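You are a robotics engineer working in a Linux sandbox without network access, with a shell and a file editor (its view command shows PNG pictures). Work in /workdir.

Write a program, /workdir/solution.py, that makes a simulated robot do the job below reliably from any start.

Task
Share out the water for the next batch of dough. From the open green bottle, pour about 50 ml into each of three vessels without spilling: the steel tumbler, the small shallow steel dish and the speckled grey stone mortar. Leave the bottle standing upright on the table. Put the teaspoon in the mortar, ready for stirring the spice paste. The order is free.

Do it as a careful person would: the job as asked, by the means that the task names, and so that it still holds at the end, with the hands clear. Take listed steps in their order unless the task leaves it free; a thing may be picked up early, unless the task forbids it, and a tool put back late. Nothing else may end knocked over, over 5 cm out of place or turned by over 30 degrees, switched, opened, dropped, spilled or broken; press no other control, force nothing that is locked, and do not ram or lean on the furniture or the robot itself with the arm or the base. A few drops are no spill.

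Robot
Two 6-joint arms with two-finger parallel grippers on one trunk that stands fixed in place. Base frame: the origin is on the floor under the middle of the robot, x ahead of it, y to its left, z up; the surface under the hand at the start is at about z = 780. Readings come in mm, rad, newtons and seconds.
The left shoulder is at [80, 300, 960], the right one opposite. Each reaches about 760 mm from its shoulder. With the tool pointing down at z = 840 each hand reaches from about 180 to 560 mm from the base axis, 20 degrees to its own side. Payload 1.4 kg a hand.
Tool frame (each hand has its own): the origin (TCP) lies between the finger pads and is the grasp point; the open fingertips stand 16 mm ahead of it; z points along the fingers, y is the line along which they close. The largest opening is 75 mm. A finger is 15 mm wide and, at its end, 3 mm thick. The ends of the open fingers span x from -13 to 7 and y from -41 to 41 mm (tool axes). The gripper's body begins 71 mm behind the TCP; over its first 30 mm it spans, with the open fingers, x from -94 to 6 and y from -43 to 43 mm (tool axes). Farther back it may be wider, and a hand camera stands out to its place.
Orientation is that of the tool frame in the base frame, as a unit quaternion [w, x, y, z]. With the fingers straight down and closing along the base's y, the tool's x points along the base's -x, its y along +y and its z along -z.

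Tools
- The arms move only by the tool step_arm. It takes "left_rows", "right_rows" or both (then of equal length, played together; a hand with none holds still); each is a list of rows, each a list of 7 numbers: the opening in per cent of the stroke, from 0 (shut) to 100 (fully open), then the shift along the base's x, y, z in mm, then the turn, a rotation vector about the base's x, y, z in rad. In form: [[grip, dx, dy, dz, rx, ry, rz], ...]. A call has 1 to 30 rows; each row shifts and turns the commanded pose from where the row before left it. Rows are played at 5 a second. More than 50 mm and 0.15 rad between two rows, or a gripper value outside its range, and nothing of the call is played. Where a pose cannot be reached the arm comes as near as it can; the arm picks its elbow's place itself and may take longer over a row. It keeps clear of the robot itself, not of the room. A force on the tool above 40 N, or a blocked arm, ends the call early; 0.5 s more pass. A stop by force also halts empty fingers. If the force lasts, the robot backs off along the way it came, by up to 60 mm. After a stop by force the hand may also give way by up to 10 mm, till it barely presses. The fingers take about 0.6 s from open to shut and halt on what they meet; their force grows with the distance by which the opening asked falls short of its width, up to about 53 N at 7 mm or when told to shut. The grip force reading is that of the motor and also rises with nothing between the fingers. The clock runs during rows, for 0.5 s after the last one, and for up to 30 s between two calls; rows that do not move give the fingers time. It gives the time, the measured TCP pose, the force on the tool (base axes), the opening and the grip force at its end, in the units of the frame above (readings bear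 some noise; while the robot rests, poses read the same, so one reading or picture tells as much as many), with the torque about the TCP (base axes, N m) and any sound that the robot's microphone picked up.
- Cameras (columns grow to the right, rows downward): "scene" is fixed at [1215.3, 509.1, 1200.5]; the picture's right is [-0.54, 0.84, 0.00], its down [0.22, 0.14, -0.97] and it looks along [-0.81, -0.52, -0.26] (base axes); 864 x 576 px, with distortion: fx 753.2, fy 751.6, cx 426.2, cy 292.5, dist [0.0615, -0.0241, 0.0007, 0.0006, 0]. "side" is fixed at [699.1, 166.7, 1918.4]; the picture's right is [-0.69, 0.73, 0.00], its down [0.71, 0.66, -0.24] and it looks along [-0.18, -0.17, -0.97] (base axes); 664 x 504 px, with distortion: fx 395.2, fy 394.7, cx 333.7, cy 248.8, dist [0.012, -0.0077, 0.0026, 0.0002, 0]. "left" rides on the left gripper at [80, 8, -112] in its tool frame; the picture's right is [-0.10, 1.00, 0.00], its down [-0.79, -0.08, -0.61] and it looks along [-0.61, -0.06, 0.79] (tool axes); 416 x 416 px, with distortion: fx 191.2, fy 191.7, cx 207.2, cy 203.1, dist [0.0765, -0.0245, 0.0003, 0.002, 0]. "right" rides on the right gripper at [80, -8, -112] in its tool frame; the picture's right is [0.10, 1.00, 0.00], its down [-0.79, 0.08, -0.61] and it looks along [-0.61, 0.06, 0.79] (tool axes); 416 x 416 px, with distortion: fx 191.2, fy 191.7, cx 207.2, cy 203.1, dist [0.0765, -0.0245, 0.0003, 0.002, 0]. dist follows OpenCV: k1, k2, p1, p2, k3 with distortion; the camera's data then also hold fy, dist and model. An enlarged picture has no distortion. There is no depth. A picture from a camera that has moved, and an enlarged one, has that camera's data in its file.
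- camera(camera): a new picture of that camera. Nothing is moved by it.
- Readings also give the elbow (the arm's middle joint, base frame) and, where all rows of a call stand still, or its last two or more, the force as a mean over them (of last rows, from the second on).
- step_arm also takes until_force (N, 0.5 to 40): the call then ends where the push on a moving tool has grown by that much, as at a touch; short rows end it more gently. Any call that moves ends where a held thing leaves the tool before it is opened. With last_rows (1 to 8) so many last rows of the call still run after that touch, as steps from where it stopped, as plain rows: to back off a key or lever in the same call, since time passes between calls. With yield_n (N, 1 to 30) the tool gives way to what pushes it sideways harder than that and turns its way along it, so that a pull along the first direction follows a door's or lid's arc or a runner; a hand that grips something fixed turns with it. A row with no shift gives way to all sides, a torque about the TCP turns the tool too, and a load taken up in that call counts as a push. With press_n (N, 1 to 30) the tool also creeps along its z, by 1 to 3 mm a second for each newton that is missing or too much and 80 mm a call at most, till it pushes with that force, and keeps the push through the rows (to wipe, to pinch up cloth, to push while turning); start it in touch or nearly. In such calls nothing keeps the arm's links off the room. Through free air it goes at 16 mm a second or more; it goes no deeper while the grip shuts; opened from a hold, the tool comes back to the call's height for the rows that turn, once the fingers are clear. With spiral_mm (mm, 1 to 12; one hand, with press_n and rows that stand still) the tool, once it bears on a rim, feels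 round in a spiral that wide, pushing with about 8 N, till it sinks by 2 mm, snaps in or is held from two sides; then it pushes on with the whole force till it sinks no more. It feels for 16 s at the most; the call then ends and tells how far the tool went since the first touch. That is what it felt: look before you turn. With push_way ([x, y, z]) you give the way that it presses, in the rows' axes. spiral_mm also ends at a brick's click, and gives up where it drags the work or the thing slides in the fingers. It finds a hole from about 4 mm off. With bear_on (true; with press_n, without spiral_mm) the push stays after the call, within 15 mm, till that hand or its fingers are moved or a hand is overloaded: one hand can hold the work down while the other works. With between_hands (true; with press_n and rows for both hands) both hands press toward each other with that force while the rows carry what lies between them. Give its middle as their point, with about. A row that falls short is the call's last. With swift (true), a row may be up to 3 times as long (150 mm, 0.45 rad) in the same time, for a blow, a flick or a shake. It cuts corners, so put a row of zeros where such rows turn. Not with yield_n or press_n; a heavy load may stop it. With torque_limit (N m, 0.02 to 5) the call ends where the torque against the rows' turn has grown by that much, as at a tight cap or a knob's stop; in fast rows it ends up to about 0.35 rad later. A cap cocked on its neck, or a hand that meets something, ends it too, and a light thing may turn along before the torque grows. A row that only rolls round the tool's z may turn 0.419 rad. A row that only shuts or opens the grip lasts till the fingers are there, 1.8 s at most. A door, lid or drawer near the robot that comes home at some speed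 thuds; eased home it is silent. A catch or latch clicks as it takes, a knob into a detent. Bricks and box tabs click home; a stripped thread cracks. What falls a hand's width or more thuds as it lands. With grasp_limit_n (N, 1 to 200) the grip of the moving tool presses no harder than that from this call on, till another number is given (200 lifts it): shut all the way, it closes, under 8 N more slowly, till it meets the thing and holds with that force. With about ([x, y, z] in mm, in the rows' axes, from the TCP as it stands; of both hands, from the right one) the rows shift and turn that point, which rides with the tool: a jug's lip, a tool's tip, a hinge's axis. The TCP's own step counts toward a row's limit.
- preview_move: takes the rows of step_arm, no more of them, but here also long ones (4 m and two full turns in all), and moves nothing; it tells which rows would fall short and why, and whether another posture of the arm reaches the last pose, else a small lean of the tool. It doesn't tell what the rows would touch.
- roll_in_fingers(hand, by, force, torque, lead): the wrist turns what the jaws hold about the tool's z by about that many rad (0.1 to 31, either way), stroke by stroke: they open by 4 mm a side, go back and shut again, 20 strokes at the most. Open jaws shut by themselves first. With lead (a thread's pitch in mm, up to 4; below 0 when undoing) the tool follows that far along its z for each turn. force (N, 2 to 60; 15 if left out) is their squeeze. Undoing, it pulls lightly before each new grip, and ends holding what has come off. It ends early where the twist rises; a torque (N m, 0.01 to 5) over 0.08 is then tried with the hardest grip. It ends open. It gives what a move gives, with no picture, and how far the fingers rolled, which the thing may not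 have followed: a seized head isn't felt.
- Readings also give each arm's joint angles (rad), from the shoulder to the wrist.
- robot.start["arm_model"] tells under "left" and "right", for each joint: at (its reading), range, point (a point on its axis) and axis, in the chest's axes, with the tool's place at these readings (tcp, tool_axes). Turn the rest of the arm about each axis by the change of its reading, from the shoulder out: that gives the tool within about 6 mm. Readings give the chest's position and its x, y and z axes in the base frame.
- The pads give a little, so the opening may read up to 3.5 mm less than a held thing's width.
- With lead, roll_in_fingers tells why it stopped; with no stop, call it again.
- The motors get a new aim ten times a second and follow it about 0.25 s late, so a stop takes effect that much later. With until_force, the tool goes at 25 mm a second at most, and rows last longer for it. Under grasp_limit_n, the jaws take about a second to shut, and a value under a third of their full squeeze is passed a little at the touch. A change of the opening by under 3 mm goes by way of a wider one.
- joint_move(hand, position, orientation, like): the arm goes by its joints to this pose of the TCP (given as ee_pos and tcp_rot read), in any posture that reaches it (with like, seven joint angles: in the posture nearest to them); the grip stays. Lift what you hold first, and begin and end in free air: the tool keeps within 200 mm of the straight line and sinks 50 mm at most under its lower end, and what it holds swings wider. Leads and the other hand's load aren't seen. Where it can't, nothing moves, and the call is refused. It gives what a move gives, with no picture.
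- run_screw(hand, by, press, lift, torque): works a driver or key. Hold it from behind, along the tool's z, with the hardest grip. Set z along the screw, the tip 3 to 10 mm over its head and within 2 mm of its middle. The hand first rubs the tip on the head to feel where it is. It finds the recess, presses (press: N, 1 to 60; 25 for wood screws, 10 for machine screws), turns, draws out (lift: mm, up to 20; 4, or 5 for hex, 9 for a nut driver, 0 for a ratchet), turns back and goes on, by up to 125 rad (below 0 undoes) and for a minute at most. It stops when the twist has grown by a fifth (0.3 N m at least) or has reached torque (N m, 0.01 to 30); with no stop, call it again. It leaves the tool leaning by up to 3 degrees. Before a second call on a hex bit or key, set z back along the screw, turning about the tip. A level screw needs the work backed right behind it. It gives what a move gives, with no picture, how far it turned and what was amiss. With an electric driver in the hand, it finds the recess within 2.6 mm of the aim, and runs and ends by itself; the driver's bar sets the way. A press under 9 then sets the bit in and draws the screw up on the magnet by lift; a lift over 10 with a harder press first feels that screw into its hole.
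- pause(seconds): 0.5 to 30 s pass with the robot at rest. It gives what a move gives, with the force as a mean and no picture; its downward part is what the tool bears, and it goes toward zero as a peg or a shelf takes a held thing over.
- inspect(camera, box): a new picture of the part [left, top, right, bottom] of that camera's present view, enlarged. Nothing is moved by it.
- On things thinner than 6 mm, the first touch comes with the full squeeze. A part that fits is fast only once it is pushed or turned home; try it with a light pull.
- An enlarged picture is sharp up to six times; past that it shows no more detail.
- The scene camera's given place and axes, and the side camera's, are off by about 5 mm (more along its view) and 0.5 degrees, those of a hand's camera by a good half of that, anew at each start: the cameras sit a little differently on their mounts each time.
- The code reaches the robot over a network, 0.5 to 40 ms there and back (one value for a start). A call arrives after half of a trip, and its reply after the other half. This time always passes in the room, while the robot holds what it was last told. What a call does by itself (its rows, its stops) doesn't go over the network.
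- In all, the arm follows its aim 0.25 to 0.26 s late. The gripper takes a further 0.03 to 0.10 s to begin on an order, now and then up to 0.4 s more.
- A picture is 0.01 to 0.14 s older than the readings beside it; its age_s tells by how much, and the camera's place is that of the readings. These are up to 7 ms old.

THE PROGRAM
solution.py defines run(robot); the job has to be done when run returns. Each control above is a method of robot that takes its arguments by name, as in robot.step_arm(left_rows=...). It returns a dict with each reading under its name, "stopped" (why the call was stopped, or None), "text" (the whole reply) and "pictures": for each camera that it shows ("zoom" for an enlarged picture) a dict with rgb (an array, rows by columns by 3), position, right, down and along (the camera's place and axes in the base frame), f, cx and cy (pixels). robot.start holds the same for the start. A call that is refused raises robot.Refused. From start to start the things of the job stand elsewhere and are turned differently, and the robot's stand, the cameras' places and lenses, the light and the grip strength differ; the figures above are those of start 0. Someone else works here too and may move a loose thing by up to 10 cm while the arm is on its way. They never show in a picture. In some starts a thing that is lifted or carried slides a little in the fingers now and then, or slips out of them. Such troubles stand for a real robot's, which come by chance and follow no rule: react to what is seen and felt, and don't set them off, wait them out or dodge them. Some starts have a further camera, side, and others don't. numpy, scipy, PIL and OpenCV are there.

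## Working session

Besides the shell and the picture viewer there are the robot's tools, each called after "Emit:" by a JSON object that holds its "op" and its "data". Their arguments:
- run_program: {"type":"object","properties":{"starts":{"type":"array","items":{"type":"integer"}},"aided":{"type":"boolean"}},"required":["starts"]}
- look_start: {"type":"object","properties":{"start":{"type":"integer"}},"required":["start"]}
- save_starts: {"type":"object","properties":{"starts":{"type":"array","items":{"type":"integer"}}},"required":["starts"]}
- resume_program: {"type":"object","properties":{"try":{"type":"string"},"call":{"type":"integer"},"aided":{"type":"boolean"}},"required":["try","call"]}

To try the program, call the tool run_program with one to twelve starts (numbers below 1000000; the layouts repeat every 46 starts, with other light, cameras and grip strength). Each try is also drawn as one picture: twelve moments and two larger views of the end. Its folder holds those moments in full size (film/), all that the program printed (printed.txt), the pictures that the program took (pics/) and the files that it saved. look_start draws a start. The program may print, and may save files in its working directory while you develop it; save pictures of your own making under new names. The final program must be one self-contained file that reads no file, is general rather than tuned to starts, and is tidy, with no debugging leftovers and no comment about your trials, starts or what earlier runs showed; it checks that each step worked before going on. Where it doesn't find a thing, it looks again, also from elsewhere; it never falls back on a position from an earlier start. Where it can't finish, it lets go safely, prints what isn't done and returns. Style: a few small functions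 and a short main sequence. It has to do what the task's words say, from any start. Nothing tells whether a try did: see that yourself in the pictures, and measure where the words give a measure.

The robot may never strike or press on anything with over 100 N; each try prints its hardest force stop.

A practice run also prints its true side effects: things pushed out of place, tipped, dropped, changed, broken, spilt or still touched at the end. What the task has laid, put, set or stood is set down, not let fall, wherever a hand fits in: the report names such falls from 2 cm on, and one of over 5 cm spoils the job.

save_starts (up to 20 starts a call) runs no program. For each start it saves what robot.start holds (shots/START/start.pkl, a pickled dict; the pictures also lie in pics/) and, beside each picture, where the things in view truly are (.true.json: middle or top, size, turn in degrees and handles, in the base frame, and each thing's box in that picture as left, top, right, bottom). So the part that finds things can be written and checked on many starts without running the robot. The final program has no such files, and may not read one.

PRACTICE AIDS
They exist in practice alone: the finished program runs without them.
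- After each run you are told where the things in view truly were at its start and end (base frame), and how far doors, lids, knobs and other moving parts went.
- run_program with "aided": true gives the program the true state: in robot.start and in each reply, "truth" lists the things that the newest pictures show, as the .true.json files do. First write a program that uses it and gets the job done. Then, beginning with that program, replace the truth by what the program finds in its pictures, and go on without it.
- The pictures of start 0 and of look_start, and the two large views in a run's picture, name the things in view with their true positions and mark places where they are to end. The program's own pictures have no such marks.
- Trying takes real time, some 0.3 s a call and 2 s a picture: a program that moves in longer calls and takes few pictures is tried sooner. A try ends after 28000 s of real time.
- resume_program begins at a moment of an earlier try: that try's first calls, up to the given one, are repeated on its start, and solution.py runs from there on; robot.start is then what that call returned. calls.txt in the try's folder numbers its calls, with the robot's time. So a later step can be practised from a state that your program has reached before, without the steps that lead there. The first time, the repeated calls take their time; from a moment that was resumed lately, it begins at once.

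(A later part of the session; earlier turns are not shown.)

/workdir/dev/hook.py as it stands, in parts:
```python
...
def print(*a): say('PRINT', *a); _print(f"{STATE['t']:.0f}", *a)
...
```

```bash
cd /workdir; cat src/e_know.py
```

```text
# ---------------------------------------------------------------- what the robot knows of its workplace

PARK = (-35, -25, 75, 70, 0, 0)
LOOKOUTS = np.array([(-10, -25, 68, 97, 0, 0), (15, -40, 82, 96, -10, 0), (50, -23, 69, 96, -5, -108), (-20, -18, 70, 96, 5, -95)])
PATCHES = np.array([(x, y, TABLE) for x in (340, 580) for y in (-350, -120, 120, 350)])
SURE = 0.55


def table_spots(step):
    """Points of the table's plane within the arms' reach."""
    x, y = combinations(np.arange(200, 900, step), np.arange(-640, 641, step))
    return np.c_[x, y, np.full(len(x), TABLE)][np.hypot(x - 60, np.abs(y) - 300) < 830]


def sight_line(eye, target):
    """Balls along each line of sight, ending short of the target."""
    points = blend(np.stack(np.broadcast_arrays(eye, target - 15 * unit(target - eye)), -2), np.linspace(0.1, 1, 16))
    return np.concatenate([points, np.zeros(points.shape[:-1] + (1,))], -1)


def best_slide(grip, score):
    """The pose in the tool frame that scores best, of those that a thing can slide to between the flat pads."""
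    best = np.zeros(3)
    for spread in (0.3, 1, 1, 0.5, 0.2, 0.1):
        slides = np.vstack([best, best + spread * RANDOM.normal(size=(250, 3)) * [14, 7, 7]])
        grips = shift(slides[:, 0], 0, slides[:, 1]) @ turn("y", slides[:, 2]) @ grip
        index = (score(grips) - 0.004 * norm(slides, axis=1)).argmax()
        best = slides[index]
    return grips[index]


class Kitchen:
    def __init__(self, robot):
        pictures = robot.start["pictures"]
        self.robot, self.errors, self.things = robot, Errors(), make_things()
        self.arms = Arm(robot, "right", self.errors), Arm(robot, "left", self.errors)
        self.lenses = {name: (picture["f"], np.array([picture["cx"], picture["cy"]]), np.array(picture["rgb"].shape[1::-1]))
                       for name, picture in pictures.items()}
        self.tints = {name: cloth_tint(picture["rgb"]) for name, picture in pictures.items()}
        self.bare, self.open, self.inland = None, None, GRID_X * 0
        self.fixtures = {**fixed_blocks(), "unknown": block(GRID_X > 200, 1040)}
        self.standing, self.done, self.water, self.targets, self.leads = set(), set(), None, {}, {}

    def scene(self):
        return camera_pose(self.robot.start["pictures"]["scene"]) @ nudge(self.errors["scene"])

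    def other(self, arm):
        return self.arms[arm is self.arms[0]]

    def blocks(self, *leave_out):
        return without({**self.fixtures, **{name: self.things[name].block() for name in self.standing}}, *leave_out)

    def free_spots(self, step, radius, *leave_out):
        """Spots of bare cloth with room for something round, and how much room is to spare."""
        spots, blocks = table_spots(step), {**self.blocks(*leave_out), "table": block(~self.bare, TABLE)}
        spare = clearance(blocks, place_balls(shift(*spots.T), [(0, 0, 0, radius)]))
        usable = (spare > 20) & (np.abs(spots[:, 1]) < 480)
        return spots[usable], spare[usable]

    def risk(self, points):
        """How bad a fall from each point would be: worse from high up, and near or beyond the table's edge."""
        edge = self.inland[cell_of(points[..., 0], points[..., 1])]
        return np.maximum(points[..., 2] - TABLE, 0) / 40 + np.maximum(130 - edge, 0) / 15

    def go(self, arm, joints):
        other = self.other(arm)
        if np.abs(joints - arm.goal).max() > 3:
            arm.travel(joints, self.blocks(), other.loaded_balls(other.joints), self.risk)

    def go_to(self, arm, tool):
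        self.go(arm, arm.joints_for(tool))

    def park(self, arm):
        self.go(arm, arm.mirrored(PARK))

    def go_both(self, arm, joints, other_joints):
        """Move both arms, one after the other, in an order that keeps them apart."""
        other = self.other(arm)
        way, other_way = (each.loaded_balls(np.linspace(each.goal, goal, 9)) for each, goal in ((arm, joints), (other, other_joints)))
        first, last = (min(gap_between(way, other_way[k]).min(), gap_between(other_way, way[-1 - k]).min()) for k in (0, -1))
        if max(first, last) < 15:
            self.park(other)
        elif last > first:
            self.go(other, other_joints)
        self.go(arm, joints)
        self.go(other, other_joints)

    def picture(self, arm, middle=None, radius=None, detail=1.3):
        """A view from an arm's camera or the scene camera: all it sees, or a ball of the room, enlarged.
        The list is empty if the ball is out of sight."""
        name, anchor = (arm.name, partial(arm.camera, arm.joints)) if arm else ("scene", self.scene)
        f, centre, size = self.lenses[name]
        box, depth = [0, 0, *size], 500
        if middle is not None:
            x, y, depth = place(inv(anchor()), [middle])[0]
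            depth = max(depth, 60)
            pixel, half = centre + f * np.array([x, y]) / depth, f * radius / depth
            box = np.r_[np.clip(pixel - half, 0, size), np.clip(pixel + half, 0, size)]
            if (box[2:] - box[:2]).min() < half / 2:
                return []
        picture = self.robot.inspect(camera=name, box=[int(edge) for edge in box])["pictures"]["zoom"]
        view = View(picture, self.tints[name], max(1, detail * picture["f"] / depth) if middle is not None else 1 if arm else 1.3, anchor, arm)
        for each in self.arms:
            if each is not arm or arm.bottle is None:
                view.hide(each.balls(each.joints, opening=each.opening) + [0, 0, 0, 4 * (each is arm)])
        return [view]

    def look_round(self, jitter):
        views = []
        for arm in self.arms:
            if arm.loaded:
                continue
            self.park(self.other(arm))
            own = []
            for joints in LOOKOUTS + jitter * RANDOM.normal(size=LOOKOUTS.shape) * [2, 0.3, 0, 0, 1, 2]:
                self.go(arm, arm.mirrored(np.clip(joints, JOINT_RANGE[:, 0] + 3, JOINT_RANGE[:, 1] - 3)))
                own += self.picture(arm)
            if self.bare is None:
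                arm.mount = find_mount(own, arm.mount)
            views += own
        self.park(self.arms[1])
        return views + self.picture(None)

    def need(self, *names):
        """Make sure that the places of these things are known."""
        if not self.standing >= set(names) - {"spoon"}:
            self.survey(set(names) - {"spoon"})
        if "spoon" in set(names) - self.standing:
            self.seek_spoon()
        if not self.standing >= set(names):
            raise Trouble("cannot find the " + " and the ".join(set(names) - self.standing))

    def survey(self, needed):
        """Find the vessels, the robot's errors, and whatever else is on the table."""
        vessels = ["tumbler", "dish", "mortar"] + ["bottle"] * all(arm.bottle is None for arm in self.arms)
        views, spots, spread = [], table_spots(6), self.errors.spread
        for jitter in (0, 8, 8):
            views = [view for view in views if view.arm] + self.look_round(jitter)
            for slack in (4, 1.5):
                for view in views:
                    view.pose = view.anchor()
                sightings = {name: locate(views, self.things[name], spots, slack) for name in vessels}
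                found = [name for name in vessels if self.things[name].votes > SURE]
                self.errors.spread = spread
                adjust(self.errors, [sighting for name in found for sighting in sightings[name]])
            self.standing = self.standing & {"spoon"} | set(found)
            if self.standing >= needed:
                break
        table, self.bare, clutter = map_table(views, [self.things[name] for name in self.standing])
        low, _, tall, *_ = (distance == 0 for distance, _ in clutter.values())
        bulky = ndimage.binary_dilation(tall | ndimage.binary_opening(low, iterations=6), iterations=5)
        self.open = ndimage.binary_dilation(table, iterations=3) & ~ndimage.binary_fill_holes(bulky)
        self.inland = block(~table, TABLE)[0] - block(table, TABLE)[0]
        self.fixtures = {**fixed_blocks(), **clutter}

    def look_down(self, point, radius):
        """Views of a patch of the table, with the nearer hand's camera over it."""
        idle, marks = self.arms[int(point[1] < 0)], point + radius * RING
        self.watch(idle, idle.tools(idle.mirrored(PARK))[None], marks, point + [0, 0, 240 + radius])
        return self.pictures([self.other(idle)], marks, 60)

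    def seek_spoon(self):
        """Look at one patch of the open cloth after another, and then closely at whatever may be the spoon."""
        spoon, spots = self.things["spoon"], table_spots(6)
        spots = spots[self.open[cell_of(spots[:, 0], spots[:, 1])]]
        for patch in PATCHES if spoon.pose is None else [spoon.pose[:3, 3], *PATCHES]:
            views = self.look_down(patch, 160)
            if locate(views, spoon, spots, 2):
                views += self.look_down(place(spoon.pose, spoon.points).mean(0), 70)
                sightings = locate(views, spoon, spots, 2)
                if spoon.votes > SURE:
                    adjust(self.errors, sightings)
                    self.standing.add("spoon")
                    self.fixtures = {name: block((distance == 0) & (spoon.block()[0] > 20), top) if "clutter" in name else (distance, top)
                                     for name, (distance, top) in without(self.fixtures, "spoon somewhere").items()}
                    return

    def watch(self, arm, tools, marks, wish, *leave_out):
        """Bring an arm to the first of the tool poses that it is to work through, and the other arm's camera to
        near a wished place, where it is out of the way and sees most of the marks, a little above its own fingers."""
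        watcher, work, target = self.other(arm), arm.joints_for(tools), marks.mean(0)
        eyes = wish + 200 * RANDOM.normal(size=(5000, 3)) * RANDOM.random((5000, 1))
        x, y, z = (target - eyes).T
        aims = turn("z", bearing(y, x)) @ turn("y", bearing(np.hypot(x, y), z)) @ turn("z", RANDOM.uniform(-180, 180, len(x)))
        joints = watcher.joints_for(shift(*eyes.T) @ aims @ turn("y", 11) @ shift(*-watcher.mount[:3, 3]))
        reached = joint_margin(joints) > 4
        if not reached.any():
            raise Trouble(f"the {watcher.name} camera cannot be aimed")
        eyes, joints, lines = eyes[reached], joints[reached], sight_line(eyes[reached, None], marks)
        room = watcher.room(joints, self.blocks(), arm.loaded_balls(work))
        hidden = np.minimum(clearance(self.blocks("table", *leave_out), lines), gap_between(lines, arm.loaded_balls(work[-3:]))) < 1
        in_view = gap_between(watcher.balls(joints), sight_line(self.scene()[:3, 3], target)) < 50
        cost = norm(eyes - wish, axis=1) + 15 * np.maximum(60 - room, 0) + 600 * hidden.mean(1) + 120 * in_view
        self.go_both(arm, work[0], joints[(cost + 0.3 * np.abs(joints - watcher.goal).sum(1)).argmin()])

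    def outlook(self, arm, name):
        """Marks round a vessel's rim and foot, and a place for the other arm's camera while this arm works there."""
        vessel = self.things[name]
        marks = vessel.radius * np.vstack([RING + [0, 0, vessel.height / vessel.radius], 0.7 * RING[::2]])
        return place(vessel.pose, marks), np.array([470, -arm.side * max(300 - arm.side * vessel.pose[1, 3], 130), 1120])

    def watch_vessel(self, arm, tools, name):
        self.watch(arm, tools, *self.outlook(arm, name), name)

    def blindness(self, arm, name, balls):
        """How much of a vessel these balls hide from the scene camera and the watching one, most if from both."""
        marks, eye = self.outlook(arm, name)
        hidden = (gap_between(sight_line(np.array([self.scene()[:3, 3], eye])[:, None], marks), balls) < 1).mean(1)
        return hidden.mean() + hidden.min()

    def pictures(self, arms, points, margin, detail=1.3):
        """Enlarged views of these points, from the scene camera and from the arms' cameras."""
        middle = (points.min(0) + points.max(0)) / 2
        radius = norm(points - middle, axis=1).max() + margin
        return [view for arm in (None, *arms) for view in self.picture(arm, middle, radius, detail)]

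    def find_again(self, name, views):
        """Sightings of a thing near where it last stood; none if the views leave doubt."""
        thing, spots = self.things[name], table_spots(6)
        before = thing.pose
        close = place(before, np.c_[tuple(combinations(range(-12, 13, 2), range(-12, 13, 2), [0]))])
        sightings = locate(views, thing, np.vstack([close, spots[norm(spots - before[:3, 3], axis=1) < 140]]), 1.5)
        if thing.votes < SURE / 4:
            thing.pose = before
            return []
        return sightings

    def lose(self, name):
        """Give up a thing's place, and keep wide of it till it has been found again."""
        thing = self.things[name]
        self.standing.discard(name)
        self.fixtures[name + " somewhere"] = block(disc(*thing.pose[:2, 3], thing.radius + 100), TABLE + thing.height)
        raise Trouble(f"the {name} is not where it was")

    def examine(self, arm, name):
        """Look at a standing thing with an arm's camera, and bring both into agreement. Returns how far off it stood."""
        thing = self.things[name]
        before = thing.pose
        adjust(self.errors, self.find_again(name, self.pictures([arm], place(before, thing.core), 140)) or self.lose(name))
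        return norm((thing.pose - before)[:3, 3])

    def examine_grip(self, arm, vessel=None, learn=False):
        """Find how the bottle now sits in the fingers, and where a vessel under it stands."""
        def score(grips):
            return sum((1 + 2 * (view.arm is arm)) * bottle.likeness(view, arm.tool @ grips) for view in views)

        def way(grip):
            return abs((inv(grip) - inv(arm.bottle))[2, 3])

        bottle = self.things["bottle"]
        points = place(arm.tool @ arm.bottle, bottle.core)
        if vessel:
            points = np.vstack([points, place(self.things[vessel].pose, self.things[vessel].core)])
        views = self.picture(arm) + self.pictures([self.other(arm)], points, 70)
        grip = best_slide(arm.bottle, score)
        if score(grip) < 1.8 or way(grip) > 12:
            grip = max(grip, *(best_slide(arm.bottle @ shift(z=-drop), score) for drop in (35, 70, 105)),
                       key=lambda grip: score(grip) - 0.005 * way(grip))
        held = copy(bottle)
        held.pose, held.anchor, held.doubt = arm.tool @ grip, lambda: arm.tool, (8, 0, 4, 0, 5, 0)
        sightings = [(view, held, held.pose) for view in views if bottle.likeness(view, held.pose) > 0.1]
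        if score(grip) < (1 if len(sightings) > 1 else 1.4):
            raise Trouble("the bottle is not to be seen in the hand")
        if vessel:
            sightings += self.find_again(vessel, views[1:]) or self.lose(vessel)
        adjust(self.errors, sightings, learn)
        arm.bottle = inv(arm.tool) @ held.pose
```

```bash
cd /workdir; cat src/g_spoon.py; cat dev/hook.py; cat dev/t_dose3.py
```

```text
# ---------------------------------------------------------------- the teaspoon

PINCH, TIGHT = 30.0, 7.0


def spoon_grips():
    """Tool poses in the spoon's frame, with the fingertips on the table beside the handle: as they reach it, as they
    hold it (a spoon met at an angle swings into line when the fingers shut), and how awkward each is."""
    along, facing, lean, skew = combinations((-90, -55), (0, 180), (-46, -38, -28, -15, 0, 14, 26), (0, -30, 30))
    finger = turn("y", 180 + lean) @ shift(-3, 0, -15.5)
    return (shift(along) @ turn("z", facing + skew) @ finger, shift(along) @ turn("z", facing) @ finger,
            0.06 * np.abs(lean - 10) + 0.25 * np.abs(skew))


REACHES, HOLDS, AWKWARD = spoon_grips()


def pick_eases(arm, tools, blocks):
    """The ease of coming down to each tool pose; the fingertips are meant to touch the table."""
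    blocks, tools = {**blocks, "table": block(GRID_X > -1e3, TABLE - 22)}, tools[..., None, :, :]
    return np.minimum(arm.ease(shift(z=np.array([50, 80])) @ tools, blocks), arm.ease(tools, blocks, opening=PINCH))


def way_to_rest(tools):
    return np.stack([shift(z=95) @ tools, tools, shift(z=25) @ tools @ shift(z=-35)], -3)


def best_rests(kitchen, arm, holds):
    """For each hold, the best way to lean the spoon into the mortar: its ease, and the spoon's pose in the mortar's frame."""
    heading, slope, roll = combinations(np.arange(0, 360, 15), (44, 52, 62, 75), np.arange(-120, 121, 30))
    rests = turn("z", heading) @ shift(np.interp(slope, (44, 62), (18, 0)), 0, 26) @ turn("y", slope) @ turn("x", roll) @ shift(-23, 0, -9)
    tools = kitchen.things["mortar"].pose @ rests @ holds[:, None]
    eases = arm.ease(way_to_rest(tools), kitchen.blocks("spoon"), opening=PINCH)
    best = (np.minimum(eases, 14) - 0.12 * np.abs(slope - 50) - 0.05 * np.abs(roll) - 0.5 * kitchen.risk(tools[..., :3, 3])).argmax(1)
    return eases[range(len(best)), best], rests[best]


def best_pick(kitchen, limits):
    """The best arm and grip for the spoon where it lies, given a further limit on the ease of each: (ease, arm, grip)."""
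    tools = kitchen.things["spoon"].pose @ REACHES
    eases = np.minimum([pick_eases(arm, tools, kitchen.blocks("spoon")) for arm in kitchen.arms], limits)
    arm, grip = np.unravel_index((np.minimum(eases, 14) - AWKWARD + 20 * (eases >= TIGHT)).argmax(), eases.shape)
    return eases[arm, grip], kitchen.arms[arm], grip


def touch_table(arm, tool):
    """Come down on a pose at which the fingertips touch the table, and rest there lightly."""
    arm.move(shift(z=14) @ tool, speed=90)
    arm.settle(2.5)
    arm.move(shift(z=5) @ tool, speed=30)
    free = arm.push
    for depth in range(1, 17, 3):
        arm.move(shift(z=-depth) @ tool, speed=30)
        if arm.tool[2, 3] > tool[2, 3] - depth + 6 or abs(arm.push - free) > 14:
            break


def lift_spoon(kitchen, arm, grip):
    spoon = kitchen.things["spoon"]
    kitchen.park(kitchen.other(arm))
    kitchen.go_to(arm, shift(z=80) @ spoon.pose @ REACHES[grip])
    for up in (80, 55):
        arm.move(shift(z=up) @ spoon.pose @ REACHES[grip])
        arm.settle()
        if kitchen.examine(arm, "spoon") > 25:
            raise Trouble("the spoon has been moved")
    arm.jaws(PINCH / 0.75)
    touch_table(arm, spoon.pose @ REACHES[grip])
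    arm.jaws(0, grasp_limit_n=35)
    arm.move(shift(z=90) @ spoon.pose @ REACHES[grip], speed=90)
    if not 1 < arm.opening < 14:
        raise Trouble("the fingers missed the spoon")
    arm.spoon = inv(HOLDS[grip])
    kitchen.standing.remove("spoon")


def free_beds(kitchen, arm, hold):
    """Poses in which an arm can lay the spoon on the bare cloth, nearest to its last place first, and their eases."""
    blocks, spots = kitchen.blocks("spoon"), kitchen.free_spots(36, 12, "spoon")[0]
    spots = spots[np.argsort(norm(spots - kitchen.things["spoon"].pose[:3, 3], axis=1) + 30 * kitchen.risk(spots))]
    poses = (shift(*spots.T)[:, None] @ YAWS[::2] @ shift(47)).reshape(-1, 4, 4)
    beside = {**blocks, "table": block(~kitchen.bare | (kitchen.inland < 30), TABLE)}
    eases = np.minimum(pick_eases(arm, poses @ hold, blocks), clearance(beside, place_balls(poses, SPOON_BALLS)))
    if not (eases > ENOUGH).any():
        raise Trouble("no free spot for the spoon")
    return poses[eases > ENOUGH][:1500], eases[eases > ENOUGH][:1500]


def lay_spoon(kitchen, arm, pose):
    tool = pose @ inv(arm.spoon)
    kitchen.park(kitchen.other(arm))
    kitchen.go_to(arm, shift(z=80) @ tool)
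    touch_table(arm, tool)
    arm.relax()
    arm.spoon, kitchen.things["spoon"].pose = None, pose
    kitchen.standing.add("spoon")
    arm.jaws(PINCH / 0.75)
    arm.move(shift(z=80) @ tool, speed=90)
    arm.jaws(100)


def lay_spoon_handy(kitchen, limits):
    """Move the spoon to a free spot, turned so that it can go from there into the mortar."""
    room, arm, grip = best_pick(kitchen, ROOMY)
    if room < 3:
        raise Trouble("no hand can get at the spoon")
    poses, eases = free_beds(kitchen, arm, HOLDS[grip])
    onward = np.max([np.minimum(pick_eases(taker, poses[:, None] @ REACHES[limit > TIGHT], kitchen.blocks("spoon")),
                                (limit - AWKWARD)[limit > TIGHT]).max(1, initial=0) for taker, limit in zip(kitchen.arms, limits)], 0)
    if onward.max() < 3:
        raise Trouble("no handy spot for the spoon")
    lift_spoon(kitchen, arm, grip)
    lay_spoon(kitchen, arm, poses[np.minimum(np.minimum(eases, onward), 15).argmax()])


def take_spoon(kitchen):
    kitchen.need("spoon", "mortar")
    limits = [best_rests(kitchen, arm, HOLDS)[0] for arm in kitchen.arms]
    if best_pick(kitchen, limits)[0] < TIGHT:
        lay_spoon_handy(kitchen, limits)
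    room, arm, grip = best_pick(kitchen, limits)
    if room < 0:
        raise Trouble("no way to get the spoon into the mortar")
    lift_spoon(kitchen, arm, grip)
    return arm


def spoon_in_mortar(kitchen):
    """Whether two cameras show the spoon's handle leaning on the mortar's rim. If need be, each hand takes a better look."""
    mortar, spoon, views = kitchen.things["mortar"], kitchen.things["spoon"], {}
    heading, rim, skew, slope = combinations(range(0, 360, 3), (44, 48, 52), range(-30, 31, 6), range(40, 65, 4))
    leans = turn("z", heading) @ shift(-rim, 0, 88) @ turn("z", skew) @ turn("y", slope) @ shift(63, 0, -7)
    for idle in (None, *kitchen.arms):
        if idle:
            kitchen.watch_vessel(idle, idle.tools(idle.mirrored(PARK))[None], "mortar")
        watchers = [arm for arm in kitchen.arms if arm is not idle]
        views.update({view.arm: view for view in kitchen.pictures(watchers, place(mortar.pose, mortar.core), 90)})
        adjust(kitchen.errors, kitchen.find_again("mortar", views.values()) or kitchen.lose("mortar"))
        if len(views) > 1 and np.sort([spoon.trace(view, mortar.pose @ leans, -45) for view in views.values()], 0)[-2].max() > 0.3:
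            return True
    return False


def examine_spoon(kitchen, arm):
    """Find how the spoon now sits in the fingers: it may have slid, or have rolled onto its edge as they shut."""
    def score(grips):
        return sum(spoon.trace(view, arm.tool @ grips) for view in views)

    spoon, held, handle = kitchen.things["spoon"], arm.spoon, shift(-80, 0, 5) @ turn("y", -8)
    views = kitchen.picture(arm) + kitchen.pictures([kitchen.other(arm)], place(arm.tool @ held, spoon.points), 50)
    rolls = (0, -90, 90) if arm.opening < 5 else [0]
    arm.spoon = max((best_slide(held @ handle @ turn("x", roll) @ inv(handle), score) for roll in rolls), key=score)
    if step_sizes(steps_between(np.array([held, arm.spoon])))[0] > 45:
        raise Trouble("the spoon has shifted in the fingers")


def lower_spoon(kitchen, arm):
    """Line the held spoon up over the mortar by the pictures, lower it in and let go."""
    mortar = kitchen.things["mortar"]
    rest = best_rests(kitchen, arm, inv(arm.spoon)[None])[1][0]
    kitchen.watch_vessel(arm, way_to_rest(mortar.pose @ rest @ inv(arm.spoon)), "mortar")
    arm.settle()
    if kitchen.examine(kitchen.other(arm), "mortar") > 20:
        raise Trouble("the mortar has been moved")
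    examine_spoon(kitchen, arm)
    above, down, away = way_to_rest(mortar.pose @ rest @ inv(arm.spoon))
    for tool in (above, shift(z=25) @ down):
        arm.move(tool, speed=90)
        arm.settle(3)
    for depth in (2, 8, 14):
        arm.move(shift(z=-depth) @ down, speed=40)
        if arm.tool[2, 3] < down[2, 3] + 3:
            break
    arm.relax()
    arm.spoon = None
    arm.jaws(PINCH / 0.75)
    arm.move(away, above, speed=90)
    arm.jaws(100)
    kitchen.fixtures["spoon's handle"] = block(disc(*mortar.pose[:2, 3], 90), TABLE + 125)


def put_spoon(kitchen):
    kitchen.need("mortar")
    arm = next((arm for arm in kitchen.arms if arm.spoon is not None), None)
    if not arm and "spoon" not in kitchen.standing and spoon_in_mortar(kitchen):
        return
    lower_spoon(kitchen, arm or take_spoon(kitchen))
    if not spoon_in_mortar(kitchen):
        raise Trouble("the spoon is not to be seen in the mortar")


# ---------------------------------------------------------------- the job

def rise(arm):
    """Take the hand up from its starting place, to where nothing on the table reaches."""
    up = shift(z=95) @ arm.tool
    arm.move(up, shift(*up[:2, 3], 1095) @ turn("y", 140))


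def back_off(kitchen, arm):
    """After trouble: note a load that has slipped, let go of a bottle that is at the table already, and bring an
    empty hand up into free air."""
    arm.wait(0.5)
    if arm.slipped:
        height = np.interp(arm.opening, (20, 33, 43, 62), (254, 240, 223, 203))
        arm.bottle, arm.span = arm.bottle @ shift(z=inv(arm.bottle)[2, 3] - height), arm.opening
    if arm.bottle is not None:
        foot = (arm.tool @ arm.bottle)[2, 3] - TABLE
        if foot < 25 or arm.opening < 20:
            arm.move(shift(z=-np.clip(foot + 5, 0, 30)) @ arm.tool, speed=35)
            let_go_bottle(kitchen, arm)
    if arm.opening < 1:
        arm.spoon = None
    if not arm.loaded:
        arm.jaws(100 if arm.tool[2, 3] > TABLE + 40 else PINCH / 0.75)
        if arm.tool[2, 3] < TABLE + 280:
            back = arm.tool @ shift(z=-60)
            arm.move(back, shift(z=70) @ back, speed=90)
        arm.jaws(100)


def leave_bottle(kitchen):
    for arm in kitchen.arms:
        if arm.bottle is not None:
            stand_bottle(kitchen, arm)
    kitchen.need("bottle")


def clear_hands(kitchen):
    for arm in kitchen.arms:
        if arm.spoon is not None:
            lay_spoon(kitchen, arm, free_beds(kitchen, arm, inv(arm.spoon))[0][0])
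        kitchen.park(arm)


def attempt(kitchen, name, step, *details):
    for tries in range(6):
        try:
            for arm in kitchen.arms if tries else ():
                back_off(kitchen, arm)
            if tries == 4:
                kitchen.survey(set())
            step(kitchen, *details)
            kitchen.done.add(name)
            return
        except (Trouble, kitchen.robot.Refused) as trouble:
            print(f"{name}: {trouble}")
    print(f"Not done: {name}")


def run(robot):
    kitchen = Kitchen(robot)
    for arm in kitchen.arms:
        rise(arm)
    attempt(kitchen, "look round", Kitchen.need, *kitchen.things)
    for name in VESSELS:
        attempt(kitchen, name, pour, name)
    attempt(kitchen, "bottle", leave_bottle)
    attempt(kitchen, "spoon", put_spoon)
    attempt(kitchen, "clear hands", clear_hands)


# ---------------------------------------------------------------- DEV HOOKS
import pickle, time, traceback
np.set_printoptions(precision=1, suppress=True, linewidth=200)
NAMES = {'bottle': 'green water bottle', 'tumbler': 'steel tumbler', 'dish': 'small steel dish', 'mortar': 'mortar', 'spoon': 'teaspoon'}
LOG, REC, TRUTH, STATE = [], [], {}, {'t': 0}
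def say(*a):
    LOG.append(f"{STATE['t']:.0f} " + ' '.join(str(x) for x in a)); open('log.txt', 'w').write('\n'.join(LOG) + '\n')
class Spy:
    def __init__(s, r): s.r, s.start, s.Refused = r, r.start, r.Refused
    def __getattr__(s, n):
        def call(**k):
            o = getattr(s.r, n)(**k); STATE['t'] = o.get('t', STATE['t']); STATE['calls'] = STATE.get('calls', 0) + 1
            for t in o.get('truth') or []: TRUTH[t['name']] = t
            if n == 'inspect': STATE['fresh'] = [t['name'] for t in o.get('truth') or []]
            if n == 'inspect': STATE['pic'] = {k: v for k, v in o['pictures']['zoom'].items() if k != 'rgb'}; STATE['n'] = STATE.get('n', -1) + 1
            return o
        return call
def true_of(n):
    t = TRUTH.get(NAMES[n])
    return t and f"true {t['centre']} yaw {t.get('yaw')} tilt {t.get('tilt')} z {t.get('foot_top_z')}"
def believed(k, n):
    p = k.things[n].pose; c = place(p, [(-47, 0, 7) if n == 'spoon' else (0, 0, k.things[n].height / 2)])[0]
    return f"{n} {c} tilt {tilt(p):.1f} " + (f"yaw {bearing(p[1, 0], p[0, 0]):.0f} " if n == 'spoon' else '') + f"votes {k.things[n].votes:.2f} {true_of(n)}"
def wrap(owner, name, after):
    f = owner[name] if isinstance(owner, dict) else getattr(owner, name)
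    def g(*a, **k):
        r = f(*a, **k); after(r, *a, **k); return r
    owner.__setitem__(name, g) if isinstance(owner, dict) else setattr(owner, name, g)
def rec_picture(r, k, arm, middle=None, *a, **kw):
    if r:
        v = r[0]; REC.append(dict(n=STATE['n'], t=STATE['t'], by=[f.name for f in traceback.extract_stack() if f.name not in ('g', '<listcomp>', 'pictures', 'rec_picture', '<lambda>')][-3:], name=arm.name if arm else 'scene', pic=STATE['pic'], pose=v.pose, pixel=v.pixel,
            tint=k.tints[arm.name if arm else 'scene'], clear=np.packbits(v.clear > 0), things={n: t.pose for n, t in k.things.items()}, truth=dict(TRUTH), tools={a.name: (a.tool, a.bottle, a.spoon) for a in k.arms},
            joints={a.name: a.joints for a in k.arms}, errors=(k.errors.values, k.errors.spread), mounts={a.name: a.mount for a in k.arms}))
def err(arm):
    s = steps_between(np.array([arm.tools(arm.goal), arm.tool]))[0]; R = arm.tool[:3, :3]
    return f"err(tool) {s[:3] @ R} {np.degrees(s[3:]) @ R} bias {arm.bias}"
def held(k, arm):
    p = arm.tool @ arm.bottle; d = arm.bottle @ BODY
    return f"bottle {place(p, [(0, 0, 127)])[0]} tilt {tilt(p):.2f} slide {d[[0, 2], 3]} {bearing(d[0, 2], d[0, 0]):.1f} {true_of('bottle')}"
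G = globals()
wrap(Kitchen, 'picture', rec_picture)
wrap(Kitchen, 'survey', lambda r, k, *a: [say('survey', believed(k, n)) for n in k.standing] + [say('  ', p, k.errors[p]) for p in Errors.DOUBTS] + [cv2.imwrite('map.png', np.maximum(np.max([(d == 0) * min(2 * (top - TABLE) + 60, 255) for n, (d, top) in k.blocks('table').items()], 0), k.bare * 40 + k.open * 30).astype(np.uint8)[::-1, ::-1])])
wrap(Kitchen, 'seek_spoon', lambda r, k: say('seek', believed(k, 'spoon') if 'spoon' in k.standing else None))
wrap(Kitchen, 'look_down', lambda r, k, p, radius: say('  look_down', p, radius, 'votes before', getattr(k.things['spoon'], 'votes', None)) or STATE['brief'].append('p' if radius > 100 else 'c'))
wrap(Arm, 'move', lambda r, arm, *t, speed=0: speed in (30, 40) and say(f'    z {arm.tool[2, 3]:.1f} lag {arm.tool[2, 3] - t[0][2, 3]:.1f} push {arm.push}'))
wrap(Kitchen, 'examine', lambda r, k, arm, n: say(f'examine {r:.1f}', believed(k, n), 'off', k.errors[arm.name + ' joints']))
wrap(Kitchen, 'examine_grip', lambda r, k, arm, n=None, **kw: say('grip', held(k, arm), '|', believed(k, n) if n else ''))
wrap(Arm, 'settle', lambda r, arm, *a: say('  settle', arm.name[0], arm.tool[:3, 3], err(arm)))
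wrap(Arm, 'jaws', lambda r, arm, g, **k: say('  jaws', arm.name[0], g, arm.opening, arm.tool[:3, 3], err(arm), 'call', STATE['calls']))
wrap(G, 'tip', lambda r, k, arm, n, lip, spin, angle: say(f'TIP {n} {arm.name} want {angle:.2f} reached {r and round(r, 2)} spin {spin} head {bearing(lip[1, 0], lip[0, 0]):.0f} h {lip[2, 3] - k.things[n].height:.0f}', 'call', STATE['calls']) or STATE['brief'].append(n[0] + ('x' if r is None else '')))
wrap(G, 'water_level', lambda r, k, v, p: say('  level', v.arm and v.arm.name, r))
wrap(G, 'gauge', lambda r, k, arm: say(f'GAUGE {r:.1f} eq tilt {tilt_for(r):.2f}', 'call', STATE['calls']) or STATE['brief'].append(round(r)))
wrap(G, 'lift_bottle', lambda r, k, arm, g: STATE['brief'].append('L' + arm.name[0] + 'N' * (g is NECK)))
wrap(G, 'lift_spoon', lambda r, k, arm, g: say('lift_spoon', arm.name, g) or STATE['brief'].append('S' + arm.name[0]))
wrap(G, 'spoon_in_mortar', lambda r, k: say('in mortar', r, true_of('spoon'), true_of('mortar')) or STATE['brief'].append(f'in={r}'))
wrap(Arm, 'move', lambda r, arm, *t, speed=0: speed == 18 and say(f'    tilt {tilt(arm.tool @ arm.bottle):.2f} aim {tilt(t[0] @ arm.bottle):.2f}'))
wrap(Arm, 'wait', lambda r, arm, s: arm.bottle is not None and say(f'    waited {tilt(arm.tool @ arm.bottle):.2f}'))
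_slide = best_slide
def best_slide(grip, score):
    g = _slide(grip, score); d = g @ inv(grip); say('  slid by', d[[0, 2], 3], round(bearing(d[0, 2], d[0, 0]), 1), 'score', np.round(score(np.array([grip, g])) * 100)); return g
_print = print
def print(*a): say('PRINT', *a); _print(f"{STATE['t']:.0f}", *a)
_run = run
def run(robot):
    t0 = time.time(); STATE['brief'] = []
    try: _run(Spy(robot))
    except Exception: print(traceback.format_exc()[-1500:])
    finally: pickle.dump(REC, open('rec.pkl', 'wb')); print('real', round(time.time() - t0), *STATE['brief'])
import re,glob,sys,numpy as np
for f in sorted(glob.glob(f'/workdir/runs/{sys.argv[1]}/log.txt')):
    L=open(f).read().split('\n'); t=[]; cur=None; w=None
    print(f.split('/')[3])
    for l in L:
        m=re.search(r'    tilt (\S+) aim (\S+)',l)
        if m: t.append((float(m[1]),float(m[2])))
        m=re.search(r'waited (\S+)',l)
        if m: w=float(m[1])
        m=re.search(r'TIP (\w)\w+ (\w)\w+ want (\S+) reached (\S+) spin (\S+) head (\S+) h (\S+)',l)
        if m:
            if m[4]!='None': cur=f"  {m[1]}{m[2]} sp{m[5]:>4} hd{m[6]:>4} want {m[3]} steps "+' '.join(f'{a-float(m[3]):+.2f}' for a,b in t)+f" lag {t[-1][1]-t[-1][0]:+.1f} w {w-float(m[3]):+.2f} seen {float(m[4])-float(m[3]):+.2f}"; r=float(m[4])
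            t=[]
        m=re.search(r'GAUGE (\S+) eq tilt (\S+)',l)
        if m and cur: print(cur,f'V {m[1]} lead {float(m[2])-r:+.2f}'); cur=None
```

```bash
cd /workdir; cat > dev/t_flow.py <<'E'
import re,glob,numpy as np
from scipy.optimize import least_squares
TILTS = (115, 105, 101.8, 100.3, 98.8, 97.5, 96.4, 95.6, 94.8, 93.95, 93, 91.9, 90.9)
TV = (5, 18, 27, 35, 45, 54, 65, 80, 100, 123, 150, 178, 206)
tf=lambda v: np.interp(v,TV,TILTS)
D=[]
for i,f in enumerate(sorted(glob.glob('runs/016*/log.txt'))):
    for l in open(f):
        m=re.search(r'PROBE \S+ \S+ V (\S+) (\S+) eqs \S+ \S+ tilts (\S+) (\S+) (\S+) times (\S+) (\S+) (\S+)',l)
        if m: D.append((i,*map(float,m.groups())))
D=np.array(D); I=D[:,0].astype(int)
def sim(k,p,lead,dt=0.02):
    v=D[:,1].copy(); t0,t1,t2,a,b,c=D[:,3:].T
    for t in np.arange(0,11,dt):
        th=np.array([np.interp(t,[0.2,a[j]-0.2,a[j],b[j]+0.2,b[j]+0.5],[t0[j],t1[j],t1[j],t2[j],t2[j]-5]) for j in range(len(D))])
        v-=dt*k*np.maximum(th+lead-tf(v),0)**p
    return v
for p in (1,1.5,2,2.5):
    r=least_squares(lambda x: sim(x[0],p,x[1:][I],0.05)-D[:,2],[5,.5,.5,.5,.5,.5],loss='soft_l1',f_scale=2)
    print(p,r.x.round(2),r.cost,r.fun.std().round(2)); print(r.fun.reshape(5,7).round(1))
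E
python3 dev/t_flow.py; python3 dev/t_dose3.py '014*'
```

```text
1 [ 6.53  0.3  -0.2   0.54  0.41  0.62] 101.61342325922392 3.44
[[ 2.  -4.3  6.7 -3.   0.6 -1.2 -1.3]
 [ 0.1 -1.5  2.1 -0.9 -2.2 -2.1  8.4]
 [ 0.8 -1.2  0.9 -2.  -1.5 -1.3  2.3]
 [ 1.5 -2.8  3.1  0.3  0.3 -1.8 -2.4]
 [ 9.3 -3.1  4.8 -1.  -8.6  2.6  0.1]]
1.5 [ 5.17  0.49 -0.03  0.72  0.61  0.82] 101.45021904194236 3.47
[[  2.1  -4.2   5.3  -3.9   0.7  -1.6  -1. ]
 [  0.5  -1.6   0.1  -0.3  -3.6  -2.4   8.1]
 [  1.1  -1.1   0.4  -1.5  -3.1  -1.6   2.8]
 [  1.5  -2.8   1.7   0.2   0.4  -2.   -2.4]
 [  9.6  -3.4   2.7  -0.9 -10.    2.4  -0.3]]
2 [3.12 0.75 0.22 0.97 0.87 1.08] 102.43045194497203 3.52
[[  2.   -4.1   4.8  -3.9   0.8  -1.6  -0.9]
 [  0.5  -1.5  -0.9   0.3  -4.6  -2.4   7.5]
 [  0.9  -1.    0.2  -1.1  -4.3  -1.6   2.8]
 [  1.5  -2.7   1.1   0.5   0.3  -1.9  -2.5]
 [  9.8  -3.4   1.7  -0.6 -10.9   2.4  -0.6]]
2.5 [1.61 1.03 0.5  1.26 1.16 1.37] 103.80393150798652 3.58
[[  1.8  -4.1   4.5  -3.7   0.8  -1.6  -0.9]
 [  0.5  -1.4  -1.4   0.8  -5.3  -2.3   7.1]
 [  0.7  -1.    0.2  -0.8  -5.2  -1.5   2.7]
 [  1.5  -2.7   0.8   0.8   0.3  -1.8  -2.7]
 [ 10.   -3.4   1.1  -0.3 -11.5   2.4  -0.8]]
014_start10
  mr sp -75 hd  90 want 91.93 steps -1.59 -1.15 -0.50 -0.50 +0.12 +0.12 lag -0.1 w +0.25 seen +0.17 V 166.9 lead +0.24
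  mr sp -75 hd  90 want 93.20 steps -1.69 -1.03 -0.87 -0.02 -0.02 -0.02 lag -0.2 w -0.02 seen -0.08 V 136.7 lead +0.35
  tr sp  90 hd -10 want 93.71 steps -0.79 -0.79 -0.63 -0.06 -0.06 -0.06 lag -1.0 w -0.06 seen -0.06 V 120.8 lead +0.38
  tr sp  90 hd -20 want 94.60 steps -1.12 -0.27 -0.27 -0.27 -0.27 -0.43 lag -1.1 w -0.43 seen -0.43 V 101.0 lead +0.59
  tr sp  90 hd -20 want 94.62 steps -1.17 -0.83 -0.18 -0.20 -0.20 +0.03 lag -0.9 w +0.03 seen +0.03 V 90.0 lead +0.55
  dr sp  60 hd -30 want 97.59 steps -1.49 -0.96 -0.45 -0.23 +0.10 +0.10 lag -0.6 w +0.10 seen +0.11 V 44.9 lead +1.11
014_start12
  mr sp -75 hd  60 want 92.04 steps -1.42 -1.07 -0.60 -0.18 -0.26 -0.26 lag +0.2 w -0.26 seen -0.26 V 178.8 lead +0.09
  mr sp -75 hd  60 want 93.45 steps -1.74 -0.96 -0.18 -0.18 -0.18 -0.18 lag -0.1 w -0.14 seen -0.51 V 147.1 lead +0.16
  mr sp -75 hd  60 want 93.37 steps -1.99 -0.91 -0.60 -0.33 +0.12 +0.12 lag -0.3 w +0.12 seen -0.13 V 134.2 lead +0.32
  tr sp -90 hd 150 want 93.81 steps -1.95 -1.36 -0.26 -0.26 -0.25 +0.60 lag -0.5 w +0.52 seen +0.52 V 100.5 lead +0.45
  tr sp -90 hd 150 want 94.86 steps -1.82 -0.74 -0.74 +0.03 -0.07 -0.07 lag +0.0 w +0.03 seen +0.03 V 82.6 lead +0.61
  dr sp  75 hd -40 want 98.71 steps -1.02 -1.02 -0.42 -0.41 -0.09 -0.09 lag -0.3 w -0.09 seen -0.08 V 43.4 lead +0.40
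  dr sp  75 hd -40 want 99.80 steps -1.85 -0.88 -0.70 +0.08 +0.08 +0.08 lag -0.4 w +0.02 seen +0.09 V 31.2 lead +1.12
014_start13
  mr sp -90 hd  70 want 92.07 steps -1.35 -0.71 -0.71 -0.17 -0.17 -0.17 lag -0.2 w -0.17 seen -0.17 V 160.5 lead +0.69
  mr sp -90 hd  70 want 92.88 steps -1.61 -0.96 -0.15 -0.15 -0.15 -0.15 lag -0.2 w -0.15 seen -0.15 V 140.1 lead +0.62
  mr sp -90 hd  70 want 92.98 steps -2.06 -0.66 -0.66 -0.39 -0.03 -0.03 lag +0.0 w -0.03 seen -0.03 V 134.2 lead +0.61
  tr sp -90 hd 120 want 93.81 steps -1.78 -0.91 -0.70 -0.22 +0.14 +0.18 lag -0.3 w +0.18 seen +0.18 V 105.4 lead +0.61
  tr sp -90 hd 120 want 94.70 steps -1.66 -1.08 -0.42 -0.02 -0.02 -0.06 lag -0.2 w -0.02 seen -0.02 V 88.1 lead +0.60
  dr sp  75 hd -30 want 97.89 steps -1.56 -0.72 -0.72 -0.04 -0.04 -0.04 lag -0.4 w -0.04 seen +0.02 V 48.9 lead +0.33
  dr sp  75 hd -30 want 99.06 steps -1.48 -0.78 -0.48 -0.26 -0.26 +0.14 lag -0.4 w +0.14 seen +0.17 V 38.0 lead +0.62
014_start19
  mr sp -90 hd 110 want 92.02 steps -2.31 -1.25 -0.50 -0.50 -0.14 +0.30 lag +0.5 w +0.30 seen +0.30 V 165.4 lead +0.07
  mr sp -90 hd 110 want 93.45 steps -2.13 -1.43 -0.54 -0.35 -0.06 -0.06 lag +0.6 w -0.06 seen -0.06 V 139.1 lead -0.01
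  mr sp -90 hd 110 want 93.64 steps -1.51 -0.98 -0.31 -0.47 -0.20 +0.38 lag -0.3 w +0.38 seen +0.38 V 117.8 lead +0.12
  tr sp -90 hd 130 want 94.59 steps -2.04 -1.14 -0.57 -0.20 -0.20 +0.45 lag -0.2 w +0.44 seen +0.45 V 86.6 lead +0.30
  tr sp -90 hd 130 want 95.79 steps -2.33 -0.94 -0.22 -0.22 -0.21 -0.20 lag +0.2 w -0.08 seen -0.08 V 66.7 lead +0.60
  dr sp -75 hd 100 want 102.88 steps -1.43 -0.89 -0.55 -0.76 -0.03 -0.03 lag -0.3 w -0.02 seen -0.02 V 17.8 lead +2.30
014_start23
  mr sp -75 hd  80 want 92.00 steps -2.30 -1.16 -0.62 +0.21 +0.21 +0.21 lag -0.1 w +0.21 seen +0.18 V 154.5 lead +0.64
  mr sp -75 hd  80 want 92.86 steps -1.90 -0.75 -0.41 -0.44 -0.10 -0.10 lag +0.3 w -0.10 seen -0.20 V 145.6 lead +0.50
  mr sp -75 hd  80 want 93.00 steps -2.02 -0.67 -0.60 -0.18 -0.16 -0.11 lag +0.1 w -0.11 seen -0.80 V 146.6 lead +0.92
  mr sp -75 hd  80 want 92.58 steps -1.80 -0.96 -0.36 -0.36 +0.11 +0.29 lag -0.6 w +0.29 seen +0.25 V 143.6 lead +0.40
  mr sp -75 hd  80 want 93.05 steps -1.60 -1.06 -0.23 -0.22 -0.20 -0.04 lag -0.4 w -0.04 seen -0.13 V 141.6 lead +0.38
  mr sp -75 hd  80 want 93.09 steps -2.53 -0.55 -0.47 -0.47 -0.03 -0.03 lag +0.2 w +0.19 seen +0.05 V 132.2 lead +0.49
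  tr sp -75 hd  80 want 93.89 steps -1.54 -1.02 -0.36 -0.43 +0.26 +0.26 lag -0.5 w +0.14 seen +0.10 V 107.4 lead +0.54
  tr sp -75 hd  80 want 94.85 steps -1.67 -0.88 -0.12 -0.12 -0.12 -0.12 lag -0.6 w -0.12 seen -0.08 V 89.1 lead +0.47
  tr sp -75 hd  80 want 95.02 steps -1.44 -0.56 -0.56 -0.56 +0.19 +0.19 lag -0.7 w +0.19 seen +0.14 V 77.7 lead +0.57
  dr sp -75 hd 110 want 99.62 steps -1.29 -0.95 -0.76 -0.20 -0.20 +0.27 lag -0.8 w +0.27 seen +0.16 V 34.6 lead +0.60
  dr sp -75 hd 120 want 100.42 steps -1.52 -0.59 -0.59 -0.35 -0.13 -0.13 lag -0.2 w -0.13 seen -0.21 V 25.5 lead +2.14
014_start24
  mr sp -90 hd  90 want 91.98 steps -1.54 -0.69 -0.62 -0.33 +0.01 +0.01 lag +0.1 w +0.01 seen +0.01 V 168.9 lead +0.27
  mr sp -90 hd  90 want 93.22 steps -1.70 -1.01 -0.60 -0.10 -0.10 -0.10 lag +0.0 w +0.08 seen +0.08 V 136.2 lead +0.19
  tr sp -90 hd 140 want 93.73 steps -1.37 -1.37 -0.19 -0.19 -0.12 -0.12 lag +0.2 w -0.12 seen -0.12 V 121.8 lead +0.39
  tr sp -90 hd 140 want 94.85 steps -1.72 -1.28 -0.40 -0.40 -0.11 -0.11 lag -0.0 w -0.11 seen -0.11 V 101.0 lead +0.02
  tr sp -90 hd 140 want 95.21 steps -1.95 -0.77 -0.42 -0.42 +0.02 +0.09 lag -0.2 w +0.09 seen +0.09 V 82.6 lead +0.20
  dr sp  75 hd -40 want 98.71 steps -2.13 -0.49 -0.49 -0.53 +0.15 +0.06 lag -0.4 w +0.06 seen +0.06 V 42.9 lead +0.34
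  dr sp  75 hd -40 want 99.87 steps -1.49 -0.75 -0.75 -0.03 -0.03 -0.03 lag -0.1 w -0.03 seen +0.00 V 33.6 lead +0.69
014_start31
  mr sp -90 hd 100 want 92.07 steps -2.55 -1.25 -0.90 +0.13 +0.13 +0.13 lag +0.8 w +0.13 seen +0.11 V 161.9 lead +0.35
  mr sp -90 hd 100 want 93.22 steps -2.39 -1.39 -0.39 -0.39 -0.10 -0.01 lag +1.1 w -0.01 seen -0.03 V 140.6 lead +0.14
  mr sp -90 hd 100 want 93.44 steps -2.61 -1.00 -0.64 -0.20 -0.25 +0.20 lag +0.3 w +0.20 seen +0.20 V 127.7 lead +0.14
  tr sp -75 hd  90 want 94.07 steps -1.60 -0.48 -0.48 -0.48 +0.04 +0.04 lag -0.6 w -0.04 seen +0.01 V 101.5 lead +0.67
  tr sp -75 hd  90 want 94.91 steps -1.51 -0.85 -0.34 -0.41 +0.21 +0.21 lag -0.8 w +0.21 seen +0.24 V 73.7 lead +0.79
  dr sp  75 hd -50 want 100.41 steps -1.81 -1.13 +0.09 +0.09 +0.09 +0.09 lag -0.3 w +0.09 seen +0.01 V 38.0 lead -0.57
  dr sp  75 hd -50 want 102.48 steps -1.51 -1.04 -0.29 -0.34 +0.10 +0.10 lag -0.1 w +0.10 seen +0.13 V 25.0 lead -0.09
014_start4
  mr sp -90 hd  90 want 92.12 steps -2.45 -0.73 -0.73 -0.21 -0.21 -0.21 lag +0.9 w -0.21 seen -0.20 V 176.8 lead +0.03
  mr sp -90 hd  90 want 93.59 steps -1.87 -0.83 -0.32 -0.25 -0.25 +0.49 lag -0.7 w +0.49 seen +0.48 V 128.7 lead -0.32
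  tr sp -90 hd  40 want 94.03 steps -2.33 -0.72 -0.87 +0.00 +0.00 +0.00 lag +0.2 w +0.00 seen +0.00 V 117.3 lead +0.13
  tr sp -90 hd  40 want 95.41 steps -1.96 -0.87 -0.27 -0.27 +0.09 +0.09 lag -1.0 w +0.09 seen +0.09 V 87.6 lead -0.20
  tr sp -90 hd  40 want 95.75 steps -1.03 -0.37 -0.44 -0.44 +0.36 +0.36 lag -1.8 w +0.18 seen +0.18 V 72.2 lead +0.09
  dr sp -75 hd 130 want 100.94 steps -0.86 -0.86 -0.51 -0.15 -0.15 -0.15 lag -0.2 w -0.15 seen -0.11 V 24.5 lead +1.86
014_start5
  mr sp -90 hd  90 want 92.05 steps -1.28 -1.34 -0.43 -0.08 -0.08 -0.08 lag -0.7 w -0.03 seen -0.02 V 152.5 lead +0.87
  mr sp -90 hd 100 want 92.68 steps -1.44 -0.89 -0.44 -0.44 -0.37 +0.41 lag -0.5 w +0.41 seen +0.41 V 127.7 lead +0.69
  tr sp -90 hd 110 want 94.07 steps -1.61 -1.23 -0.36 -0.36 -0.36 +0.55 lag -0.4 w +0.58 seen +0.58 V 95.5 lead +0.33
  tr sp -90 hd 100 want 95.14 steps -1.86 -0.88 -0.40 -0.40 +0.23 +0.23 lag -0.5 w +0.23 seen +0.24 V 83.6 lead +0.08
  dr sp  75 hd -50 want 98.56 steps -2.27 -0.79 -0.79 +0.31 +0.23 +0.23 lag -0.0 w +0.23 seen +0.25 V 46.4 lead -0.21
  dr sp  75 hd -50 want 100.27 steps -1.52 -1.27 -0.53 -0.24 +0.01 +0.01 lag +0.1 w +0.01 seen +0.02 V 36.0 lead -0.14
014_start6
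  mr sp  75 hd -50 want 91.91 steps -1.58 -0.76 -0.94 -0.24 -0.24 +0.27 lag -0.3 w +0.27 seen +0.39 V 173.3 lead -0.22
  mr sp  75 hd -50 want 93.63 steps -1.24 -0.66 -0.66 +0.54 +0.54 +0.54 lag -1.3 w +0.54 seen +0.62 V 120.8 lead -0.22
  tr sp  90 hd -30 want 94.43 steps -0.77 -0.69 -0.41 -0.41 -0.18 -0.18 lag -1.2 w -0.18 seen -0.18 V 108.4 lead +0.24
  tr sp  90 hd -30 want 95.69 steps -1.41 -0.51 -0.51 -0.51 +0.01 +0.01 lag -0.5 w +0.01 seen +0.01 V 73.2 lead +0.26
  dr sp  75 hd -10 want 100.59 steps -0.94 -0.94 -0.82 -0.36 +0.31 +0.31 lag -0.9 w +0.31 seen +0.27 V 31.2 lead +0.15
  dr sp  75 hd -10 want 101.94 steps -1.33 -0.58 -0.58 -0.12 -0.27 -0.25 lag -0.9 w -0.25 seen -0.37 V 27.4 lead +0.16
014_start7
  ml sp -90 hd  20 want 92.11 steps -1.80 -0.99 -0.29 -0.29 -0.04 -0.04 lag -0.4 w -0.04 seen -0.04 V 174.8 lead -0.05
  ml sp -90 hd  20 want 93.65 steps -1.78 -0.96 -0.47 -0.31 +0.17 +0.17 lag -0.5 w +0.25 seen +0.25 V 137.6 lead -0.47
  ml sp -90 hd  20 want 94.15 steps -1.69 -1.10 -0.45 -0.17 -0.17 +0.06 lag -0.2 w +0.22 seen +0.22 V 122.8 lead -0.41
  tl sp -90 hd  20 want 94.33 steps -1.14 -1.14 -0.40 -0.40 +0.20 +0.36 lag -0.8 w +0.36 seen +0.36 V 93.0 lead +0.39
  tl sp -90 hd  20 want 95.44 steps -1.28 -0.97 -0.38 -0.30 +0.03 +0.11 lag -0.6 w +0.11 seen +0.12 V 75.7 lead +0.27
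  dl sp  60 hd -70 want 99.99 steps -1.65 -1.13 -0.23 -0.23 -0.19 +0.15 lag -0.4 w +0.07 seen -0.02 V 32.6 lead +0.77
  dl sp  60 hd -70 want 100.71 steps -1.68 -1.14 -0.42 -0.34 -0.17 -0.17 lag +0.4 w -0.17 seen -0.23 V 33.6 lead +0.08
  dl sp  60 hd -70 want 101.41 steps -2.09 -1.16 -0.53 -0.28 -0.12 -0.12 lag +0.1 w -0.12 seen -0.09 V 21.6 lead +2.39
014_start9
  mr sp -90 hd  90 want 91.97 steps -1.76 -1.07 -0.61 -0.21 -0.15 +0.19 lag -0.3 w +0.25 seen +0.26 V 164.4 lead +0.20
  mr sp -90 hd  90 want 93.26 steps -2.31 -0.99 -0.53 +0.22 +0.22 +0.22 lag -0.1 w +0.22 seen +0.22 V 129.2 lead +0.25
  tr sp -90 hd  50 want 94.01 steps -1.79 -1.17 +0.23 +0.23 +0.23 +0.23 lag -1.2 w +0.23 seen +0.23 V 105.4 lead +0.36
  tr sp -90 hd  50 want 95.15 steps -1.00 -0.96 -0.47 -0.05 -0.05 -0.05 lag -1.2 w -0.05 seen -0.05 V 86.6 lead +0.24
  tr sp -90 hd  50 want 95.35 steps -1.69 -0.01 -0.16 -0.16 -0.16 -0.16 lag -1.4 w -0.16 seen -0.16 V 80.1 lead +0.40
  dr sp -75 hd 120 want 99.15 steps -2.01 -0.80 -0.66 -0.18 +0.01 +0.00 lag -0.2 w +0.00 seen -0.03 V 41.0 lead +0.29
  dr sp -75 hd 120 want 100.37 steps -1.70 -1.30 -0.58 -0.17 -0.17 +0.30 lag -0.3 w +0.30 seen +0.30 V 30.7 lead +0.43
```

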